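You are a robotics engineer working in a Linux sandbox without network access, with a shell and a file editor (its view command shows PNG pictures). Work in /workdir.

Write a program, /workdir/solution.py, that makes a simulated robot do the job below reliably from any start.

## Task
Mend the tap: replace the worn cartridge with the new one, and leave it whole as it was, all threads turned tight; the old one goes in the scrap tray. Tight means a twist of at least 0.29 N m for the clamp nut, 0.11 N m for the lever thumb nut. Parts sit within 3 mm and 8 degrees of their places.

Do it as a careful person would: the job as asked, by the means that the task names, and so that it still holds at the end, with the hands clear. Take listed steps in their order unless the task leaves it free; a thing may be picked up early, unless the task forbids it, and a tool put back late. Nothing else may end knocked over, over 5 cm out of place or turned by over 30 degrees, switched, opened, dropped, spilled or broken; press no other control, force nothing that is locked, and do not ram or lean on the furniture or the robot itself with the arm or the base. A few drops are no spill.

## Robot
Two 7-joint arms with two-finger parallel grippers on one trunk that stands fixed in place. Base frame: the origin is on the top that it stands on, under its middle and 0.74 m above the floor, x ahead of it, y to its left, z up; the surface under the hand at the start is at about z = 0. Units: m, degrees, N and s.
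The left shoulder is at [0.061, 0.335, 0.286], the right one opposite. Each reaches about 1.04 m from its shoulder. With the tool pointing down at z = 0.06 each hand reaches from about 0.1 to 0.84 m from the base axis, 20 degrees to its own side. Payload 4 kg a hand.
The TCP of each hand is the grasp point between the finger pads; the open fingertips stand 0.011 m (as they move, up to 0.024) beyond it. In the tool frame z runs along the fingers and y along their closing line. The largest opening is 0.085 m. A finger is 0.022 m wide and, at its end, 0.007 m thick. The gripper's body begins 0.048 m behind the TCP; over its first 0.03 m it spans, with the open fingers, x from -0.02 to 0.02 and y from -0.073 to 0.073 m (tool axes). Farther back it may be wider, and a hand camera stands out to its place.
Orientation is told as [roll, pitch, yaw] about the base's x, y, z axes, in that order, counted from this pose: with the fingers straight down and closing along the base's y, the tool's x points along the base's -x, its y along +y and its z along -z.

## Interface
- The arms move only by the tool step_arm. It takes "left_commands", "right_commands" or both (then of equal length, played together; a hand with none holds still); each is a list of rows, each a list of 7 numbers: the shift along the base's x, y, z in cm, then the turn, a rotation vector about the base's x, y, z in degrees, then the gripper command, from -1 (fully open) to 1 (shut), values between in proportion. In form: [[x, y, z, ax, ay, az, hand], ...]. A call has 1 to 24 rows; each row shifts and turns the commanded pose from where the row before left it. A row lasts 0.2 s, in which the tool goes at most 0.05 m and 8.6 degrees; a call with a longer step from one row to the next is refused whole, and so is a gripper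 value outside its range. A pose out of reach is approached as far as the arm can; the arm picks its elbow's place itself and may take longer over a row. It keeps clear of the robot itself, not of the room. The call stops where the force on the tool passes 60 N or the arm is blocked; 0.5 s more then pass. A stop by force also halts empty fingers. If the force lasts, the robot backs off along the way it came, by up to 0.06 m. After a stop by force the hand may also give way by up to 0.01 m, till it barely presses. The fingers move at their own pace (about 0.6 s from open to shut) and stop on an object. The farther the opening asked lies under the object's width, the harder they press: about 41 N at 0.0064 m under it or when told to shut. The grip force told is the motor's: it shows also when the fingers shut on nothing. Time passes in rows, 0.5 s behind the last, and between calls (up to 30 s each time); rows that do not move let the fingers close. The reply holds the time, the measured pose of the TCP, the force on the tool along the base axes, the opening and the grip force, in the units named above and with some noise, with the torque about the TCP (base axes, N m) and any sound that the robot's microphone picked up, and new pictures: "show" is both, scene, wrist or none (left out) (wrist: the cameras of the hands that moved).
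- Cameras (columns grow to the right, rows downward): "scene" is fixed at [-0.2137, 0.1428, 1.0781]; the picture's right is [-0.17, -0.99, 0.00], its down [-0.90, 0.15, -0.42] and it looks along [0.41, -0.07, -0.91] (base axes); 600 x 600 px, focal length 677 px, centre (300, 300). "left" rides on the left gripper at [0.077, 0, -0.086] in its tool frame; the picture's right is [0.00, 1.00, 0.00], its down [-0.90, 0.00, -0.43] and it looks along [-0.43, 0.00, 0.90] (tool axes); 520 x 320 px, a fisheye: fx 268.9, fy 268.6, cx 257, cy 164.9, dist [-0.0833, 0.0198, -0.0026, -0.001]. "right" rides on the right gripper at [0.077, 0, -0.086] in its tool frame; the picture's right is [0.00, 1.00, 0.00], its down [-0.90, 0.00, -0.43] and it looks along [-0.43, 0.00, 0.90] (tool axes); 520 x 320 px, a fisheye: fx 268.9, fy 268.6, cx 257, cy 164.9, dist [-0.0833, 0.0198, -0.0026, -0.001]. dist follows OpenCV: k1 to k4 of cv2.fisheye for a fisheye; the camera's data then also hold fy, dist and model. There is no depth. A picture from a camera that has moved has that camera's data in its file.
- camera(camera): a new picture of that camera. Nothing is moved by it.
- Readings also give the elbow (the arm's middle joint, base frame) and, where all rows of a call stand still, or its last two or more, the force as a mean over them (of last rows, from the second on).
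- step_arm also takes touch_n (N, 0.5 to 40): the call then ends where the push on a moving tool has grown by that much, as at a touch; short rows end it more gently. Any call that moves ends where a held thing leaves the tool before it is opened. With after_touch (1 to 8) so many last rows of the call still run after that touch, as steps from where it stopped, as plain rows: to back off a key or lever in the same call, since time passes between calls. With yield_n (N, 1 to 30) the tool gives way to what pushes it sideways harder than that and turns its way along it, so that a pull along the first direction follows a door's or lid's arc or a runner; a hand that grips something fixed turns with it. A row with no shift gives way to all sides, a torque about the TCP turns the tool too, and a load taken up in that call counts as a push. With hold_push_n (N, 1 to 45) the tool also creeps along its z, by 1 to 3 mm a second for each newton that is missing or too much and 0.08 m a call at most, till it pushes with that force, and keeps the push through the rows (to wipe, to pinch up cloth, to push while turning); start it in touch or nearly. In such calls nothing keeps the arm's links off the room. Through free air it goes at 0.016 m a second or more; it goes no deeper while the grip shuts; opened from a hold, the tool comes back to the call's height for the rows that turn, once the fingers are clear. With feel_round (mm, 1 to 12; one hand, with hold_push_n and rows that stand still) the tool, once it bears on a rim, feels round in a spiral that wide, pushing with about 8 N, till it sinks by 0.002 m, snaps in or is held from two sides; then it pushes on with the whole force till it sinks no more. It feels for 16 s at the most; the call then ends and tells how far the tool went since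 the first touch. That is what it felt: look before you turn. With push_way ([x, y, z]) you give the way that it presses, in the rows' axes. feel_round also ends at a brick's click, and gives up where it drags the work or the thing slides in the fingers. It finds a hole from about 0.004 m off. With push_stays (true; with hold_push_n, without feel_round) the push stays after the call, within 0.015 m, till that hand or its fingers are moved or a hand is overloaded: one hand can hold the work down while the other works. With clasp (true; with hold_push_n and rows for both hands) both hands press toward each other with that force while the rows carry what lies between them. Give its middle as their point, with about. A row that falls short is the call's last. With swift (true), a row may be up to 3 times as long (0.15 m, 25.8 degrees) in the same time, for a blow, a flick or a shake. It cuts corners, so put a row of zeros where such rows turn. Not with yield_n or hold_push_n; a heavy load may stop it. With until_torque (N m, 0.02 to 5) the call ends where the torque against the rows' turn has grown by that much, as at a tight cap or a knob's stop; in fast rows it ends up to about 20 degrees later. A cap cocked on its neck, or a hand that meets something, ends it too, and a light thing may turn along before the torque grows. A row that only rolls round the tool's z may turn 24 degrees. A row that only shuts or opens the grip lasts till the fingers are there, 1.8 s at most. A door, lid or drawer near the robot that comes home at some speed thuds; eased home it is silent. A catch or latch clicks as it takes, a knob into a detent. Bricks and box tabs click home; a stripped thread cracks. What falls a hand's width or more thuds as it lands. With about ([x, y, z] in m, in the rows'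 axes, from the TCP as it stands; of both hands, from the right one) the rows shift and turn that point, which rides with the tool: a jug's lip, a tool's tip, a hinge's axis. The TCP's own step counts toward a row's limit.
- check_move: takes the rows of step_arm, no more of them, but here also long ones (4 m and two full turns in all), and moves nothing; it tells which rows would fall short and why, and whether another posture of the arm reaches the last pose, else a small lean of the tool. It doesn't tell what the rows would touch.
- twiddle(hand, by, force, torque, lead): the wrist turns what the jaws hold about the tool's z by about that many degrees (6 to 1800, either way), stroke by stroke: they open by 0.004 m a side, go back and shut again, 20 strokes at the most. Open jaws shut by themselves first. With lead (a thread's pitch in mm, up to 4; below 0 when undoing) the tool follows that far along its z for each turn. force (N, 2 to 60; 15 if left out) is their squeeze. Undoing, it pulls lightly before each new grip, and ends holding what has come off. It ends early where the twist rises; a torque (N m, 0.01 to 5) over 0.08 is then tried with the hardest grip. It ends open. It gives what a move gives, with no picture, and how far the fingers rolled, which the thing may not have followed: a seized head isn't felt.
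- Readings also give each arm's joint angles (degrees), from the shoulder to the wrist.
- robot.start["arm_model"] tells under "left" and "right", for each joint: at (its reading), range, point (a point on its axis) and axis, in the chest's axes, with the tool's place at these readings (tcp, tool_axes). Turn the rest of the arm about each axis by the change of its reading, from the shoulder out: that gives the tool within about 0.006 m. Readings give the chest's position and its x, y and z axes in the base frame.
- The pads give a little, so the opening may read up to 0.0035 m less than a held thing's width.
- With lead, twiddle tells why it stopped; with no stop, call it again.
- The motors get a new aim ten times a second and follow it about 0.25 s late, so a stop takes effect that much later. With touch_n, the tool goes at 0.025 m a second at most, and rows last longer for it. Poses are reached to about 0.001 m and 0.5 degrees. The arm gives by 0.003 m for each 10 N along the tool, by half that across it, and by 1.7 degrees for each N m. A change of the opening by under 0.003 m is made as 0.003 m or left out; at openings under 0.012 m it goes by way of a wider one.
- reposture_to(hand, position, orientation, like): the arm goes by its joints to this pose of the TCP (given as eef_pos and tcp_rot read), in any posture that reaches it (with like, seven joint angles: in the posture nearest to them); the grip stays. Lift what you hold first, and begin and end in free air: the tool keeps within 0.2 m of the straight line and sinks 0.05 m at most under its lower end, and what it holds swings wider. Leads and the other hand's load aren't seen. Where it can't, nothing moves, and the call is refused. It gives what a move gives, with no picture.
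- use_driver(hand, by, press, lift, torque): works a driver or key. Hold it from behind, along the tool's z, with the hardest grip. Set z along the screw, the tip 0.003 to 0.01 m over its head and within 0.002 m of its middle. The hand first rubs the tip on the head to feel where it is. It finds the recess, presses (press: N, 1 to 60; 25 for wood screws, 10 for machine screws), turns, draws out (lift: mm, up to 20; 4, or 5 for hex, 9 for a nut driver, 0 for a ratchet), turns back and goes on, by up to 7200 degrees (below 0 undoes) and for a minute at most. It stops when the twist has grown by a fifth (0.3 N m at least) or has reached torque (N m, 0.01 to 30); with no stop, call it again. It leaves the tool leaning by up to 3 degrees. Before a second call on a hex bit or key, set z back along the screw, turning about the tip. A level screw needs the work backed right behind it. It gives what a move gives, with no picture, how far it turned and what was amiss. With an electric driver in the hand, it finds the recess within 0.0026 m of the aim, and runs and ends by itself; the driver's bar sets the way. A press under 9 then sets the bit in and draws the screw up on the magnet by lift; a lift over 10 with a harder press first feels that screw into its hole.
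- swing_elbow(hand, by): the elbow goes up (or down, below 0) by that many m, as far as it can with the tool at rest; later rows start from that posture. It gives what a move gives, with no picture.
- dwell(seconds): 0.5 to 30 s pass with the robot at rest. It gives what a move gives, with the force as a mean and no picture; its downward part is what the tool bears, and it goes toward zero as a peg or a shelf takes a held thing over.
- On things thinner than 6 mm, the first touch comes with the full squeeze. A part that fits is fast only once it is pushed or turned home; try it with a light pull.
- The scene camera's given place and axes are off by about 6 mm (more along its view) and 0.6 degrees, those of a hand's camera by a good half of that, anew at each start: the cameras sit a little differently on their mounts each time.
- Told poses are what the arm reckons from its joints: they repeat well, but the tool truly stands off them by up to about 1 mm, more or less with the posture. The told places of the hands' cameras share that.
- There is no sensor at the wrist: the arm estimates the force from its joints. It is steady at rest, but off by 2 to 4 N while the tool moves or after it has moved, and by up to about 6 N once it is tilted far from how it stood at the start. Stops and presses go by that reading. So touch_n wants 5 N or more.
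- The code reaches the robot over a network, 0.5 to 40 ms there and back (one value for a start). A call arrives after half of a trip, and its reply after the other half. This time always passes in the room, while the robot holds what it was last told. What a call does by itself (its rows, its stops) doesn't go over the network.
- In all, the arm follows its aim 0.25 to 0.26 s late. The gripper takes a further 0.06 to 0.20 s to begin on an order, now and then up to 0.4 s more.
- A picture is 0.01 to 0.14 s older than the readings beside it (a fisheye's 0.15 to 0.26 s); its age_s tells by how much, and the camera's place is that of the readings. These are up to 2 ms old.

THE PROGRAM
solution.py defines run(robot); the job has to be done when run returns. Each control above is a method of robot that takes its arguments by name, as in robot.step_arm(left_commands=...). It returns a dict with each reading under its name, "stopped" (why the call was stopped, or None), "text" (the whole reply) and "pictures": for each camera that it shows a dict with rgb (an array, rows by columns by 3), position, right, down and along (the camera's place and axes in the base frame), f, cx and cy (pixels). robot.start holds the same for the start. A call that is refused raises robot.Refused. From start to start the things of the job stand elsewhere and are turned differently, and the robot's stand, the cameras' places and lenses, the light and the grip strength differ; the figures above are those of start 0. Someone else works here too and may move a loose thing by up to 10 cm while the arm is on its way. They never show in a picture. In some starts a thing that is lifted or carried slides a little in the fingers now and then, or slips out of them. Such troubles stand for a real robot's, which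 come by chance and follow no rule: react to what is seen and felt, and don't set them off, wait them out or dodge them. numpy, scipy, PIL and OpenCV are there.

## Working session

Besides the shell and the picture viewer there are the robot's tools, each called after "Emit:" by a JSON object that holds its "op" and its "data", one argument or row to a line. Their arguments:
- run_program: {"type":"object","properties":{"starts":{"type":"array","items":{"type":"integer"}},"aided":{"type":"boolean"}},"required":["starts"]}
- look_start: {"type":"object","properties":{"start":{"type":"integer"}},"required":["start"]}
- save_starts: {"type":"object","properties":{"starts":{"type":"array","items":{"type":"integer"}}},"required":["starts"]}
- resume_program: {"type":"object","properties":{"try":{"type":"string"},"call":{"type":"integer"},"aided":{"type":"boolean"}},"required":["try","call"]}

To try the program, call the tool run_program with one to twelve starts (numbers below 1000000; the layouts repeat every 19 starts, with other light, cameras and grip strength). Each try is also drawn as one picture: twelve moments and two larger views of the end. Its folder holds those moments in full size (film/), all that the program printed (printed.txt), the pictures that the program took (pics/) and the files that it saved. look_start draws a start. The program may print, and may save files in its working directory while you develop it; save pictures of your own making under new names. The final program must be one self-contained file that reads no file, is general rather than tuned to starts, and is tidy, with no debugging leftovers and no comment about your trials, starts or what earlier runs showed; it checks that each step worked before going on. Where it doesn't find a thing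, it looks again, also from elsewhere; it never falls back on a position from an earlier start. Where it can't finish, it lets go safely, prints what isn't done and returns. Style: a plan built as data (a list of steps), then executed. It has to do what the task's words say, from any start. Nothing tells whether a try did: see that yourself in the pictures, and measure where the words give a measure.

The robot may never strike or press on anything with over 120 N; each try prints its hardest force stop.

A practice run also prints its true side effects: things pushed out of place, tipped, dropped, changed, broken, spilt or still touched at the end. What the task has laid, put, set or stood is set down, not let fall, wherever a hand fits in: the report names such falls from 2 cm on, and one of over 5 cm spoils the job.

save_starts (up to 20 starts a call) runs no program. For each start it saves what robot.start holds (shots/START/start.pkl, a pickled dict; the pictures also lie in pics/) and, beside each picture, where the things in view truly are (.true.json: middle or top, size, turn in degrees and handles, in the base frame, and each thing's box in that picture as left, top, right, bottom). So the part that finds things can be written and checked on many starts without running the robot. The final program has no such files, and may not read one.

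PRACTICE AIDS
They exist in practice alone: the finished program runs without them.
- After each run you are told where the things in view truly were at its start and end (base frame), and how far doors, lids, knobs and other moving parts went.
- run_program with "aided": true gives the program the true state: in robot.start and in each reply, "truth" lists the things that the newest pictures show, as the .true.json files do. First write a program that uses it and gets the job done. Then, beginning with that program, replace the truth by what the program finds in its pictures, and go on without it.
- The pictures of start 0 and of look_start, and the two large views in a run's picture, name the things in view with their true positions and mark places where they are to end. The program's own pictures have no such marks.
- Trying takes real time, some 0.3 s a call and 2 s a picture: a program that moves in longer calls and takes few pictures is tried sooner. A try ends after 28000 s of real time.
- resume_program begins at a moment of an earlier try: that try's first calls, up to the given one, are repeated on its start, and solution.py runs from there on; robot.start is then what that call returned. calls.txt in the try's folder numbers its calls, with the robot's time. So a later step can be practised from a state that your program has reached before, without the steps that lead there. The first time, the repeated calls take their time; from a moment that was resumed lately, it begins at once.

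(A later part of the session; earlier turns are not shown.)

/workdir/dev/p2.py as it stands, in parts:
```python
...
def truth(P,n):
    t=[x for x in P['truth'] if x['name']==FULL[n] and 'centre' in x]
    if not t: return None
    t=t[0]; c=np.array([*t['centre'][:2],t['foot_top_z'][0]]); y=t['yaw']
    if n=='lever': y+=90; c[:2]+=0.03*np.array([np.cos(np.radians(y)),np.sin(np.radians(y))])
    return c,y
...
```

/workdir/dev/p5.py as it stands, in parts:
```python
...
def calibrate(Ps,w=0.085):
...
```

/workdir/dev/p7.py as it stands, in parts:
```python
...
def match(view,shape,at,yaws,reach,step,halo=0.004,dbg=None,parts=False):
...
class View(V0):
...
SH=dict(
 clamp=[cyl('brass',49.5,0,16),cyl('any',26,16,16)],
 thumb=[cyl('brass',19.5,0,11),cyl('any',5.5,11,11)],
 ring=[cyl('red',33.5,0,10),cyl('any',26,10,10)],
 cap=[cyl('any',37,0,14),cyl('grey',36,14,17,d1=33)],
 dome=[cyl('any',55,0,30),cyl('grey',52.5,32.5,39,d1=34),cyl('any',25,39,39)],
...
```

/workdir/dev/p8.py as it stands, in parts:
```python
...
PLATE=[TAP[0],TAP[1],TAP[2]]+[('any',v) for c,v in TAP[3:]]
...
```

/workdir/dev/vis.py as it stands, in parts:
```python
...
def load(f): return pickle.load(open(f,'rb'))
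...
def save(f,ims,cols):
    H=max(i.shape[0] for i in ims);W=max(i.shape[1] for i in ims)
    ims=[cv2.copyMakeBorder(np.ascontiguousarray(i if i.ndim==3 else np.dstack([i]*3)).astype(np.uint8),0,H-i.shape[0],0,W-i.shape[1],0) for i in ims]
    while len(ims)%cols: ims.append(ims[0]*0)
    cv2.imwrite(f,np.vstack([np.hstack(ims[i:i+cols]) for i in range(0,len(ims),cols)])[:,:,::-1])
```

Emit:
{"op": "run_program", "data": {
  "starts": [0,2,4,7,9,10,15,16,17,18,24,33],
  "aided": true
}}

```text
start 0: the program ran to its end; ended at 44 s after 55 calls; force stops 0; side effects: none; picture: runs/027_start0/film.png
truly, at the start (base frame, m): new cartridge middle [0.097, 0.1, 0.044], turned -7.0 degrees; tap lever middle [0.195, 0.13, 0.163], turned -90.0 degrees; tap dome middle [0.225, 0.13, 0.131], turned -90.0 degrees; lever cap middle [0.225, 0.13, 0.181], turned -90.0 degrees; scrap tray top [0.273, -0.185, 0.004], turned -116.0 degrees; leaflet middle [0.498, 0.252, 0.133], turned -87.0 degrees; masking tape middle [0.53, 0.73, 0.013], turned -90.0 degrees
truly, at the end (base frame, m): new cartridge middle [0.097, 0.1, 0.044], turned -7.0 degrees; tap lever middle [0.195, 0.13, 0.163], turned -90.0 degrees; tap dome middle [0.225, 0.13, 0.131], turned -90.0 degrees; lever cap middle [0.225, 0.13, 0.181], turned -90.0 degrees; scrap tray top [0.273, -0.185, 0.004], turned -116.0 degrees

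start 2: the program ran to its end; ended at 47 s after 55 calls; force stops 0; side effects: none; picture: runs/027_start2/film.png
truly, at the start (base frame, m): new cartridge middle [0.213, 0.089, 0.044], turned -91.0 degrees; tap lever middle [0.245, 0.28, 0.163], turned -90.0 degrees; tap dome middle [0.275, 0.28, 0.131], turned -90.0 degrees; lever cap middle [0.275, 0.28, 0.181], turned -90.0 degrees; scrap tray top [0.238, -0.078, 0.004], turned -117.0 degrees; leaflet middle [0.508, 0.402, 0.133], turned -92.0 degrees; scrap tray middle [0.238, -0.078, 0.018], turned -117.0 degrees
truly, at the end (base frame, m): new cartridge middle [0.213, 0.089, 0.044], turned -91.0 degrees; tap lever middle [0.245, 0.28, 0.163], turned -90.0 degrees; tap dome middle [0.275, 0.28, 0.131], turned -90.0 degrees; lever cap middle [0.275, 0.28, 0.181], turned -90.0 degrees; scrap tray top [0.238, -0.078, 0.004], turned -117.0 degrees; scrap tray middle [0.238, -0.078, 0.018], turned -117.0 degrees

start 4: the program ran to its end; ended at 40 s after 46 calls; force stops 0; side effects: none; picture: runs/027_start4/film.png
truly, at the start (base frame, m): new cartridge middle [0.125, 0.233, 0.044], turned 169.0 degrees; tap lever middle [0.195, 0.13, 0.163], turned -90.0 degrees; tap dome middle [0.225, 0.13, 0.131], turned -90.0 degrees; lever cap middle [0.225, 0.13, 0.181], turned -90.0 degrees; scrap tray top [0.158, -0.054, 0.004], turned -69.0 degrees; leaflet middle [0.517, 0.119, 0.133], turned -90.0 degrees; scrap tray middle [0.158, -0.054, 0.018], turned -69.0 degrees
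truly, at the end (base frame, m): new cartridge middle [0.125, 0.233, 0.044], turned 169.0 degrees; tap lever middle [0.195, 0.13, 0.163], turned -90.0 degrees; tap dome middle [0.225, 0.13, 0.131], turned -90.0 degrees; lever cap middle [0.225, 0.13, 0.181], turned -90.0 degrees; scrap tray top [0.158, -0.054, 0.004], turned -69.0 degrees; scrap tray middle [0.158, -0.054, 0.018], turned -69.0 degrees

start 7: the program ran to its end; ended at 43 s after 49 calls; force stops 0; side effects: none; picture: runs/027_start7/film.png
truly, at the start (base frame, m): new cartridge middle [0.281, 0.367, 0.044], turned -147.0 degrees; tap lever middle [0.245, 0.23, 0.163], turned -90.0 degrees; tap dome middle [0.275, 0.23, 0.131], turned -90.0 degrees; lever cap middle [0.275, 0.23, 0.181], turned -90.0 degrees; scrap tray top [0.267, -0.066, 0.004], turned -9.0 degrees; scrap tray middle [0.267, -0.066, 0.018], turned -9.0 degrees; leaflet middle [0.56, 0.298, 0.133], turned -90.0 degrees
truly, at the end (base frame, m): new cartridge middle [0.281, 0.367, 0.044], turned -147.0 degrees; tap lever middle [0.245, 0.23, 0.163], turned -90.0 degrees; tap dome middle [0.275, 0.23, 0.131], turned -90.0 degrees; lever cap middle [0.275, 0.23, 0.181], turned -90.0 degrees; scrap tray top [0.267, -0.066, 0.004], turned -9.0 degrees; leaflet middle [0.56, 0.298, 0.133], turned -90.0 degrees; scrap tray middle [0.267, -0.066, 0.018], turned -9.0 degrees

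start 9: the program ran to its end; ended at 46 s after 55 calls; force stops 0; side effects: none; picture: runs/027_start9/film.png
truly, at the start (base frame, m): new cartridge middle [0.141, 0.085, 0.044], turned 65.0 degrees; tap lever middle [0.145, 0.23, 0.163], turned -90.0 degrees; tap dome middle [0.175, 0.23, 0.131], turned -90.0 degrees; lever cap middle [0.175, 0.23, 0.181], turned -90.0 degrees; scrap tray top [0.195, -0.069, 0.004], turned 141.0 degrees; leaflet middle [0.432, 0.245, 0.133], turned -86.0 degrees; scrap tray middle [0.195, -0.069, 0.018], turned 141.0 degrees; masking tape middle [0.48, 0.83, 0.013], turned -90.0 degrees
truly, at the end (base frame, m): new cartridge middle [0.141, 0.085, 0.044], turned 65.0 degrees; tap lever middle [0.145, 0.23, 0.163], turned -90.0 degrees; tap dome middle [0.175, 0.23, 0.131], turned -90.0 degrees; lever cap middle [0.175, 0.23, 0.181], turned -90.0 degrees; scrap tray top [0.195, -0.069, 0.004], turned 141.0 degrees; scrap tray middle [0.195, -0.069, 0.018], turned 141.0 degrees; leaflet middle [0.432, 0.245, 0.133], turned -86.0 degrees

start 10: the program ran to its end; ended at 46 s after 55 calls; force stops 0; side effects: none; picture: runs/027_start10/film.png
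truly, at the start (base frame, m): new cartridge middle [0.194, 0.137, 0.044], turned -50.0 degrees; tap lever middle [0.295, 0.23, 0.163], turned -90.0 degrees; tap dome middle [0.325, 0.23, 0.131], turned -90.0 degrees; lever cap middle [0.325, 0.23, 0.181], turned -90.0 degrees; scrap tray top [0.196, -0.109, 0.004], turned -120.0 degrees; leaflet middle [0.605, 0.162, 0.133], turned -92.0 degrees; scrap tray middle [0.196, -0.109, 0.018], turned -120.0 degrees
truly, at the end (base frame, m): new cartridge middle [0.194, 0.137, 0.044], turned -50.0 degrees; tap lever middle [0.295, 0.23, 0.163], turned -90.0 degrees; tap dome middle [0.325, 0.23, 0.131], turned -90.0 degrees; lever cap middle [0.325, 0.23, 0.181], turned -90.0 degrees; scrap tray top [0.196, -0.109, 0.004], turned -120.0 degrees; scrap tray middle [0.196, -0.109, 0.018], turned -120.0 degrees

start 15: the program ran to its end; ended at 48 s after 55 calls; force stops 0; side effects: none; picture: runs/027_start15/film.png
truly, at the start (base frame, m): new cartridge middle [0.174, -0.082, 0.044], turned -130.0 degrees; tap lever middle [0.195, 0.08, 0.163], turned -90.0 degrees; tap dome middle [0.225, 0.08, 0.131], turned -90.0 degrees; lever cap middle [0.225, 0.08, 0.181], turned -90.0 degrees; scrap tray top [0.271, -0.239, 0.004], turned -76.0 degrees; leaflet middle [0.505, 0.034, 0.133], turned -92.0 degrees; scrap tray middle [0.271, -0.239, 0.018], turned -76.0 degrees
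truly, at the end (base frame, m): new cartridge middle [0.174, -0.082, 0.044], turned -130.0 degrees; tap lever middle [0.195, 0.08, 0.163], turned -90.0 degrees; tap dome middle [0.225, 0.08, 0.131], turned -90.0 degrees; lever cap middle [0.225, 0.08, 0.181], turned -90.0 degrees; scrap tray top [0.271, -0.239, 0.004], turned -76.0 degrees; scrap tray middle [0.271, -0.239, 0.018], turned -76.0 degrees

start 16: the program ran to its end; ended at 47 s after 55 calls; force stops 0; side effects: none; picture: runs/027_start16/film.png
truly, at the start (base frame, m): new cartridge middle [0.278, 0.033, 0.044], turned -134.0 degrees; tap lever middle [0.245, 0.18, 0.163], turned -90.0 degrees; tap dome middle [0.275, 0.18, 0.131], turned -90.0 degrees; lever cap middle [0.275, 0.18, 0.181], turned -90.0 degrees; scrap tray top [0.272, -0.113, 0.004], turned -105.0 degrees; leaflet middle [0.559, 0.122, 0.133], turned -92.0 degrees; scrap tray middle [0.272, -0.113, 0.018], turned -105.0 degrees
truly, at the end (base frame, m): new cartridge middle [0.278, 0.033, 0.044], turned -134.0 degrees; tap lever middle [0.245, 0.18, 0.163], turned -90.0 degrees; tap dome middle [0.275, 0.18, 0.131], turned -90.0 degrees; lever cap middle [0.275, 0.18, 0.181], turned -90.0 degrees; scrap tray top [0.272, -0.113, 0.004], turned -105.0 degrees; scrap tray middle [0.272, -0.113, 0.018], turned -105.0 degrees; leaflet middle [0.559, 0.122, 0.133], turned -92.0 degrees

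start 17: the program ran to its end; ended at 46 s after 55 calls; force stops 0; side effects: none; picture: runs/027_start17/film.png
truly, at the start (base frame, m): new cartridge middle [0.338, 0.065, 0.044], turned 109.0 degrees; tap lever middle [0.295, 0.23, 0.163], turned -90.0 degrees; tap dome middle [0.325, 0.23, 0.131], turned -90.0 degrees; lever cap middle [0.325, 0.23, 0.181], turned -90.0 degrees; scrap tray top [0.185, 0.007, 0.004], turned -113.0 degrees; leaflet middle [0.551, 0.136, 0.133], turned -104.0 degrees; scrap tray middle [0.185, 0.007, 0.018], turned -113.0 degrees
truly, at the end (base frame, m): new cartridge middle [0.338, 0.065, 0.044], turned 109.0 degrees; tap lever middle [0.295, 0.23, 0.163], turned -90.0 degrees; tap dome middle [0.325, 0.23, 0.131], turned -90.0 degrees; lever cap middle [0.325, 0.23, 0.181], turned -90.0 degrees; scrap tray top [0.185, 0.007, 0.004], turned -113.0 degrees; scrap tray middle [0.185, 0.007, 0.018], turned -113.0 degrees; leaflet middle [0.551, 0.136, 0.133], turned -104.0 degrees

start 18: the program ran to its end; ended at 48 s after 55 calls; force stops 0; side effects: none; picture: runs/027_start18/film.png
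truly, at the start (base frame, m): new cartridge middle [0.253, -0.061, 0.044], turned -29.0 degrees; tap lever middle [0.295, 0.08, 0.163], turned -90.0 degrees; tap dome middle [0.325, 0.08, 0.131], turned -90.0 degrees; lever cap middle [0.325, 0.08, 0.181], turned -90.0 degrees; scrap tray top [0.284, -0.225, 0.004], turned -97.0 degrees; leaflet middle [0.555, 0.029, 0.133], turned -100.0 degrees; scrap tray middle [0.284, -0.225, 0.018], turned -97.0 degrees
truly, at the end (base frame, m): new cartridge middle [0.253, -0.061, 0.044], turned -29.0 degrees; tap lever middle [0.295, 0.08, 0.163], turned -90.0 degrees; tap dome middle [0.325, 0.08, 0.131], turned -90.0 degrees; lever cap middle [0.325, 0.08, 0.181], turned -90.0 degrees; scrap tray top [0.284, -0.225, 0.004], turned -97.0 degrees; scrap tray middle [0.284, -0.225, 0.018], turned -97.0 degrees; leaflet middle [0.555, 0.029, 0.133], turned -100.0 degrees

start 24: the program ran to its end; ended at 45 s after 55 calls; force stops 0; side effects: none; picture: runs/027_start24/film.png
truly, at the start (base frame, m): new cartridge middle [0.219, 0.17, 0.044], turned 166.0 degrees; tap lever middle [0.295, 0.23, 0.163], turned -90.0 degrees; tap dome middle [0.325, 0.23, 0.131], turned -90.0 degrees; lever cap middle [0.325, 0.23, 0.181], turned -90.0 degrees; scrap tray top [0.331, -0.015, 0.004], turned 78.0 degrees; leaflet middle [0.561, 0.286, 0.133], turned -80.0 degrees; scrap tray middle [0.331, -0.015, 0.018], turned 78.0 degrees
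truly, at the end (base frame, m): new cartridge middle [0.219, 0.17, 0.044], turned 166.0 degrees; tap lever middle [0.295, 0.23, 0.163], turned -90.0 degrees; tap dome middle [0.325, 0.23, 0.131], turned -90.0 degrees; lever cap middle [0.325, 0.23, 0.181], turned -90.0 degrees; scrap tray top [0.331, -0.015, 0.004], turned 78.0 degrees; scrap tray middle [0.331, -0.015, 0.018], turned 78.0 degrees

start 33: the program ran to its end; ended at 46 s after 55 calls; force stops 0; side effects: none; picture: runs/027_start33/film.png
truly, at the start (base frame, m): new cartridge middle [0.244, -0.057, 0.044], turned -70.0 degrees; tap lever middle [0.295, 0.18, 0.163], turned -90.0 degrees; tap dome middle [0.325, 0.18, 0.131], turned -90.0 degrees; lever cap middle [0.325, 0.18, 0.181], turned -90.0 degrees; scrap tray top [0.435, -0.159, 0.004], turned -108.0 degrees; leaflet middle [0.587, 0.263, 0.133], turned -93.0 degrees; scrap tray middle [0.435, -0.159, 0.018], turned -108.0 degrees
truly, at the end (base frame, m): new cartridge middle [0.244, -0.057, 0.044], turned -70.0 degrees; tap lever middle [0.295, 0.18, 0.163], turned -90.0 degrees; tap dome middle [0.325, 0.18, 0.131], turned -90.0 degrees; lever cap middle [0.325, 0.18, 0.181], turned -90.0 degrees; scrap tray top [0.435, -0.159, 0.004], turned -108.0 degrees; scrap tray middle [0.435, -0.159, 0.018], turned -108.0 degrees
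```

```bash
cd /workdir; cut -c1-420 runs/027_start2/log.txt | head -48; grep -l "stopped\|reach" runs/027*/log.txt | head -0; grep -h "stopped in\|out of reach" runs/027*/log.txt | grep -v "^{" | cut -c1-300
```

```text
left t2 p 250.7 679.5 400.3 r 0.1 0.2 -25.3 F 0.7 -0.5 -0.2 T -0.01 o 85.3 g0 |q -34 12 36 77 -7 92 -86 e 0.13 0.39 0.70 
go t5 p 330.1 -0.4 419.6 r -0.2 0.1 -90.3 F -1.0 -1.6 -2.3 T 0.06 o 85.3 g0 |q 63 16 19 68 -5 97 44 e 0.12 -0.23 0.69 
  cam a None None None [0.3303 0.0756 0.5065] [-0.0052 -0.4276 -0.904 ] 0.204 ['stopped', 'text', 'taken', 'truth', 'pictures']
  cam a None None None [0.3305 0.0756 0.5064] [-0.0049 -0.4279 -0.9038] 0.21 
  cam a None None None [0.3305 0.0757 0.5063] [-0.0046 -0.4281 -0.9037] 0.193 
  cam a None None None [0.3305 0.0757 0.5063] [-0.0045 -0.4283 -0.9036] 0.198 
still t7 p 330.5 -0.4 419.6 r -0.2 0.1 -90.1 F -0.9 -1.6 -2.1 T 0.04 o 85.3 g0 |q 63 16 19 68 -5 97 44 e 0.12 -0.23 0.69 
go t10 p 300.2 149.6 419.1 r 0.1 0.0 179.8 F -1.7 -4.2 -2.6 T 0.04 o 85.3 g0 |q 75 35 33 39 -19 109 -54 e 0.13 -0.09 0.63 
  cam b None None None [0.3766 0.1492 0.5056] [-4.308e-01  1.000e-04 -9.025e-01] 0.22 
  cam b None None None [0.3768 0.1492 0.5053] [-4.314e-01 -3.000e-04 -9.022e-01] 0.226 
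  cam b None None None [0.3768 0.1491 0.5056] [-4.314e-01  1.000e-04 -9.022e-01] 0.208 
  cam b None None None [0.3768 0.149  0.5056] [-4.314e-01  1.000e-04 -9.022e-01] 0.224 
still t12 p 300.4 149.4 419.2 r 0.1 -0.1 180.0 F -1.7 -4.4 -2.4 T 0.04 o 85.3 g0 |q 75 35 32 39 -19 109 -54 e 0.13 -0.09 0.63 
{'stopped': None, 'text': 'right hand would fall short: row 1, 2 (row 1: joint 6 at its end (1 is at the shoulder); short by 0.251 m and 0.0 degrees; another posture of the arm reaches the last pose)', 'right hand would fall short': 'row 1, 2 (row 1: joint 6 at its end (1 is at the shoulder); short by 0.251 m and 0.0 degrees; another posture of the arm reaches the last pose)', 'truth': [{'name': 'new cartridge', 'cen
{'stopped': None, 'text': 'every row is in reach', 'every row is in reach': '', 'truth': [{'name': 'new cartridge', 'centre': [0.213, 0.089, 0.044], 'size': [0.042, 0.035, 0.088], 'yaw': -91.0, 'tilt': 0, 'foot_top_z': [0.0, 0.089]}, {'name': 'tap lever', 'centre': [0.245, 0.28, 0.163], 'size': [0.04, 0.1, 0.018], 'yaw': -90.0, 'tilt': 0, 'foot_top_z': [0.154, 0.172]}, {'name': 'tap dome', 'centre': [0.275, 0.28, 0.1
go t15 p 275.3 279.4 269.7 r -0.3 0.0 -89.9 F -1.0 -2.7 0.0 T -0.17 o 85.3 g0 |q 74 53 15 31 -12 98 24 e 0.16 -0.01 0.54 
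still t16 p 275.1 279.2 269.5 r -0.3 0.1 -90.1 F -1.0 -2.6 -1.2 T -0.17 o 85.3 g0 |q 74 52 15 31 -13 97 24 e 0.16 -0.01 0.54 
go t18 p 275.1 279.3 269.5 r 0.0 0.0 179.8 F -0.5 -1.1 -0.9 T 0.13 o 85.3 g0 |q 78 53 29 31 -23 98 -63 e 0.14 -0.00 0.54 
  cam c None None None [0.3512 0.2788 0.3561] [-0.4303  0.0026 -0.9027] 0.217 
  cam c None None None [0.3513 0.279  0.3563] [-0.43    0.0019 -0.9028] 0.199 
  cam c None None None [0.3515 0.279  0.3561] [-0.4301  0.0011 -0.9028] 0.215 
  cam c None None None [0.3516 0.279  0.3559] [-0.4301  0.0011 -0.9028] 0.221 
still t20 p 275.3 279.5 269.5 r 0.0 0.0 179.9 F -0.1 -2.3 -1.5 T 0.12 o 85.3 g0 |q 78 53 29 31 -23 98 -63 e 0.14 0.00 0.54 
go t22 p 274.7 279.4 268.5 r -0.2 0.0 94.7 F -0.4 -1.2 -1.2 T 0.05 o 85.3 g0 |q 81 54 43 32 -34 100 -145 e 0.12 0.01 0.53 
still t23 p 274.7 279.2 268.9 r -0.3 -0.1 94.9 F 0.0 -1.1 -0.5 T 0.06 o 85.3 g0 |q 81 54 43 32 -34 100 -144 e 0.12 0.01 0.53 
go t26 p 275.1 279.1 224.3 r 0.1 -0.1 -179.8 F -0.3 -1.8 0.1 T 0.05 o 85.3 g0 |q 80 54 32 41 -26 91 -60 e 0.12 0.00 0.53 
  cam d None None None [0.3517 0.2787 0.3106] [-0.4324 -0.002  -0.9017] 0.211 
  cam d None None None [0.3517 0.2786 0.3105] [-0.4323 -0.0011 -0.9018] 0.217 
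  cam d None None None [0.3517 0.2786 0.3106] [-4.322e-01 -7.000e-04 -9.018e-01] 0.223 
  cam d None None None [0.3516 0.2786 0.3108] [-4.322e-01 -4.000e-04 -9.018e-01] 0.205 
still t28 p 275.2 279.2 224.4 r 0.1 -0.1 180.0 F -0.4 -1.9 0.3 T 0.07 o 85.3 g0 |q 80 54 32 41 -26 91 -60 e 0.12 0.00 0.53 
go t30 p 276.0 278.8 223.3 r -0.1 0.2 -89.8 F 0.9 -0.9 -1.4 T 0.03 o 85.3 g0 |q 60 56 -36 40 29 90 8 e 0.24 -0.04 0.53 
still t31 p 275.5 278.8 224.1 r -0.1 0.3 -90.1 F 0.7 -1.6 -1.0 T 0.02 o 85.3 g0 |q 60 56 -36 40 29 90 8 e 0.24 -0.04 0.53 
go t34 p 275.4 279.3 224.1 r 0.0 0.0 95.1 F -0.5 -2.8 0.2 T 0.01 o 85.3 g0 |q 85 56 49 41 -39 94 -140 e 0.10 0.02 0.52 
still t35 p 275.3 279.3 224.2 r 0.0 0.0 95.0 F -1.7 -2.6 0.0 T 0.00 o 85.3 g0 |q 85 56 49 41 -38 94 -140 e 0.10 0.02 0.52 
go t36 p 275.1 279.3 259.3 r 0.0 0.1 95.0 F -1.4 -0.9 -2.3 T 0.10 o 85.3 g0 |q 83 55 48 34 -38 99 -142 e 0.11 0.01 0.52 
-150.059925 0.04875587752636168
go t40 p 146.2 49.4 258.9 r -0.2 0.2 -149.8 F -1.3 -0.8 0.0 T 0.06 o 44.1 g0 |q 102 14 31 101 -8 67 -38 e 0.04 -0.22 0.69 
go t41 p 146.4 49.1 218.6 r -0.1 0.0 -150.0 F -0.6 -2.8 1.8 T 0.03 o 44.1 g0 |q 100 17 30 105 -10 60 -36 e 0.04 -0.20 0.69 
still t42 p 146.3 49.3 219.0 r -0.1 0.1 -150.0 F -0.5 -2.7 1.7 T 0.04 o 44.1 g0 |q 100 17 30 105 -10 60 -36 e 0.04 -0.20 0.69 
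go t43 p 145.9 49.5 159.1 r 0.0 0.0 -150.0 F -0.1 -1.9 -0.3 T 0.06 o 44.1 g0 |q 98 22 27 111 -13 50 -33 e 0.05 -0.17 0.67 
still t44 p 146.3 49.7 159.4 r -0.1 0.1 -150.0 F -0.3 -1.8 -0.1 T 0.05 o 44.1 g0 |q 97 22 27 111 -13 50 -33 e 0.04 -0.17 0.67 
go t44 p 146.9 49.6 119.3 r -0.1 0.1 -150.0 F -1.0 -2.9 -1.5 T 0.08 o 44.1 g0 |q 96 27 27 114 -17 43 -30 e 0.04 -0.14 0.66 
still t46 p 146.6 49.5 119.5 r -0.1 0.1 -150.0 F -0.9 -3.0 -1.3 T 0.09 o 44.1 g0 |q 96 27 27 114 -17 43 -30 e 0.04 -0.14 0.66 
go t47 p 146.4 49.4 259.6 r -0.2 0.1 -150.0 F -1.9 -2.7 -0.7 T 0.01 o 44.1 g0 |q 100 14 29 101 -8 67 -39 e 0.05 -0.22 0.69 
```

```bash
cd /workdir; cat > dev/p9.py <<'E'
from p8 import *
R27=sorted(glob.glob('runs/027_*'))
def cal(d):
    f=d+'/cal.npy'
    if not os.path.exists(f): np.save(f,calibrate([load(f) for f in sorted(glob.glob(d+'/00[12345]*.pkl'))]))
    m=np.load(f); return m[:3],(0,0,m[3])
CAP=[cyl('grey',35,16,17,d1=33)]
if __name__=='__main__':
  ims=[];im2=[];E=[]
  for d in R27:
    m,r=cal(d); Ps=[load(f) for f in sorted(glob.glob(d+'/*.pkl'))]; Vs=[View(P,m,r) for P in Ps]; T={t['name']:t for t in Ps[2]['truth']+Ps[1]['truth']+Ps[0]['truth'] if 'centre' in t}
    c=np.r_[T['lever cap']['centre'][:2],0]; print(d)
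    o=[match(v,PLATE,c,np.arange(-2,2.1,0.5),0.01,0.0004,0.008) for v in Vs[2:5]]
    print('   plate',*[f'{x[0]:.2f} {(x[1]-c)[:2]*1000} {x[2]}' for x in o],((o[0][1]+o[2][1])/2-c)[:2]*1000)
    o=[match(v,CAP,c+[0,0,0.173],[0],0.006,0.00025,dbg=im2 if len(im2)<21 else None) for v in Vs[5:8]]
    print('   cap',*[f'{x[0]:.2f} {(x[1]-c)[:2]*1000}' for x in o],((o[1][1]+o[2][1])/2-c)[:2]*1000)
    for P,v in zip(Ps[8:],Vs[8:]):
        cc,y=truth(P,'new'); o=match(v,SH['new'],cc,np.arange(0,180,3),0.005,0.0004); o=match(v,SH['new'],o[1],o[2]+np.arange(-3,3.1,0.5),0.001,0.00025,dbg=ims); print('   new',round(P['tcp'][2],2),round(o[0],2),(o[1]-cc)[:2]*1000,(o[2]-y+90)%180-90)
  save('dev/a.png',[cv2.resize(i,(270,270),interpolation=cv2.INTER_AREA) for i in ims+im2],7)
E
time python dev/p9.py
```

```text
runs/027_start0
   plate 0.79 [-1.6  0. ] 0.0 0.75 [-1.6  0.4] 0.0 0.78 [-0.4 -0.4] 0.0 [-1.  -0.2]
   cap 0.51 [2.   0.25] 0.58 [0. 2.] 0.57 [-0.75 -1.  ] [-0.37  0.5 ]
   new 0.22 0.69 [0.4  0.25] 0.0
   new 0.16 0.72 [0.4 0. ] -2.0
   new 0.12 0.76 [0.4  0.25] 1.0
runs/027_start10
   plate 0.80 [-0.8  0.8] 0.0 0.78 [0.  0.4] 0.0 0.80 [ 1.2 -0.4] 0.0 [0.2 0.2]
   cap 0.56 [ 2.  -0.5] 0.52 [1.75 0.25] 0.56 [ 1.   -1.75] [ 1.37 -0.75]
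   new 0.22 0.68 [ 0.95 -0.15] 0.5
   new 0.16 0.73 [0.8 0. ] -1.0
   new 0.12 0.76 [ 0.55 -0.15] -1.0
runs/027_start15
   plate 0.80 [-0.8 -0.4] 0.5 0.77 [-2.4  0. ] 0.0 0.81 [-0.4  1.2] 0.0 [-0.6  0.4]
   cap 0.58 [1.25 0.  ] 0.58 [-1.  1.] 0.57 [ 1.   -0.25] [0.   0.38]
   new 0.22 0.66 [-0.95 -0.4 ] 2.0
   new 0.16 0.73 [-0.95 -0.4 ] -1.0
   new 0.12 0.76 [-0.55 -0.4 ] 1.0
runs/027_start16
   plate 0.81 [0.8 0. ] 0.5 0.77 [-0.4 -2. ] 0.0 0.81 [-2.  -0.8] 1.0 [-0.6 -0.4]
   cap 0.62 [1.5 0.5] 0.52 [0.75 0.75] 0.61 [ 1.   -1.25] [ 0.87 -0.25]
   new 0.22 0.72 [ 0.15 -1.2 ] 1.5
   new 0.16 0.76 [ 0.  -0.8] -1.0
   new 0.12 0.79 [-0.15 -0.4 ] 1.0
runs/027_start17
   plate 0.75 [-2.4  1.2] -0.5 0.76 [-1.6  2.8] 0.0 0.76 [0.  0.4] 0.0 [-1.2  0.8]
   cap 0.60 [1.5 1. ] 0.55 [1. 0.] 0.62 [-0.25 -1.5 ] [ 0.38 -0.75]
   new 0.22 0.59 [-0.8   0.15] 0.5
   new 0.16 0.65 [-0.55 -0.25] 0.5
   new 0.12 0.69 [-0.8  0. ] 1.5
runs/027_start18
   plate 0.69 [-1.6 -0.8] 0.0 0.68 [-1.6 -0.8] 0.0 0.77 [-1.6 -1.2] 0.0 [-1.6 -1. ]
   cap 0.59 [ 1.75 -0.75] 0.59 [ 1.  -0.5] 0.60 [ 0.75 -1.5 ] [ 0.88 -1.  ]
   new 0.22 0.64 [-0.95 -1.05] -0.5
   new 0.16 0.69 [-1.2 -0.8] 0.0
   new 0.12 0.72 [-1.2 -0.8] -1.0
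runs/027_start2
   plate 0.78 [-0.8  0.4] 0.0 0.72 [-2.4  1.6] -0.5 0.76 [0.4 0.8] 0.0 [-0.2  0.6]
   cap 0.54 [1.25 1.5 ] 0.56 [0.75 2.  ] 0.60 [1.75 0.5 ] [1.25 1.25]
   new 0.22 0.68 [-0.15  0.  ] -0.5
   new 0.16 0.73 [-0.4  0. ] 0.0
   new 0.12 0.76 [-0.15 -0.25] 1.5
runs/027_start24
   plate 0.81 [-0.8  1.6] 0.0 0.77 [-1.6 -0.4] 0.0 0.77 [-1.2  0.4] 0.5 [-1.  1.]
   cap 0.54 [2.25 0.75] 0.53 [0.25 1.25] 0.59 [ 0. -2.] [ 0.12 -0.37]
   new 0.22 0.69 [-0.8   0.55] 0.0
   new 0.16 0.72 [-0.55  0.15] 0.5
   new 0.12 0.77 [-0.8   0.15] -0.5
runs/027_start33
   plate 0.78 [-0.4  3.2] 0.0 0.73 [0.8 0.4] 0.0 0.74 [-1.6 -1.6] 0.0 [-1.   0.8]
   cap 0.57 [ 0.75 -0.75] 0.55 [1.  1.5] 0.56 [ 0.5 -1. ] [0.75 0.25]
   new 0.22 0.73 [ 0.4  -0.25] 2.0
   new 0.16 0.78 [0.   0.25] 0.5
   new 0.12 0.8 [-0.4  0.4] 1.0
runs/027_start4
   plate 0.79 [-0.8 -0.4] 0.0 0.73 [-2.  -1.2] 0.0 0.80 [-1.6  0.4] 0.0 [-1.2  0. ]
   cap 0.57 [1.5  0.25] 0.54 [1.   0.25] 0.58 [-1.25 -0.5 ] [-0.13 -0.12]
runs/027_start7
   plate 0.81 [-1.6  0.8] 0.0 0.76 [-2.   0.8] 0.0 0.83 [-0.8  0.8] 0.0 [-1.2  0.8]
   cap 0.58 [1.   1.75] 0.55 [ 1.  -0.5] 0.58 [-0.5  -0.75] [ 0.25 -0.63]
   new 0.22 0.68 [-1.45 -0.25] -1.5
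runs/027_start9
   plate 0.72 [-1.2  0.4] 0.0 0.65 [-2.8  0.8] 0.0 0.67 [-0.8  1.2] 0.0 [-1.   0.8]
   cap 0.60 [1.25 0.25] 0.55 [-0.25  2.  ] 0.58 [ 0.   -1.75] [-0.12  0.13]
   new 0.22 0.59 [-0.4  -0.55] 1.0
   new 0.16 0.65 [-0.4 -0.4] 1.5
   new 0.12 0.7 [-0.4 -0.4] -1.0
real	0m28.526s
user	0m27.272s
sys	0m0.287s
```

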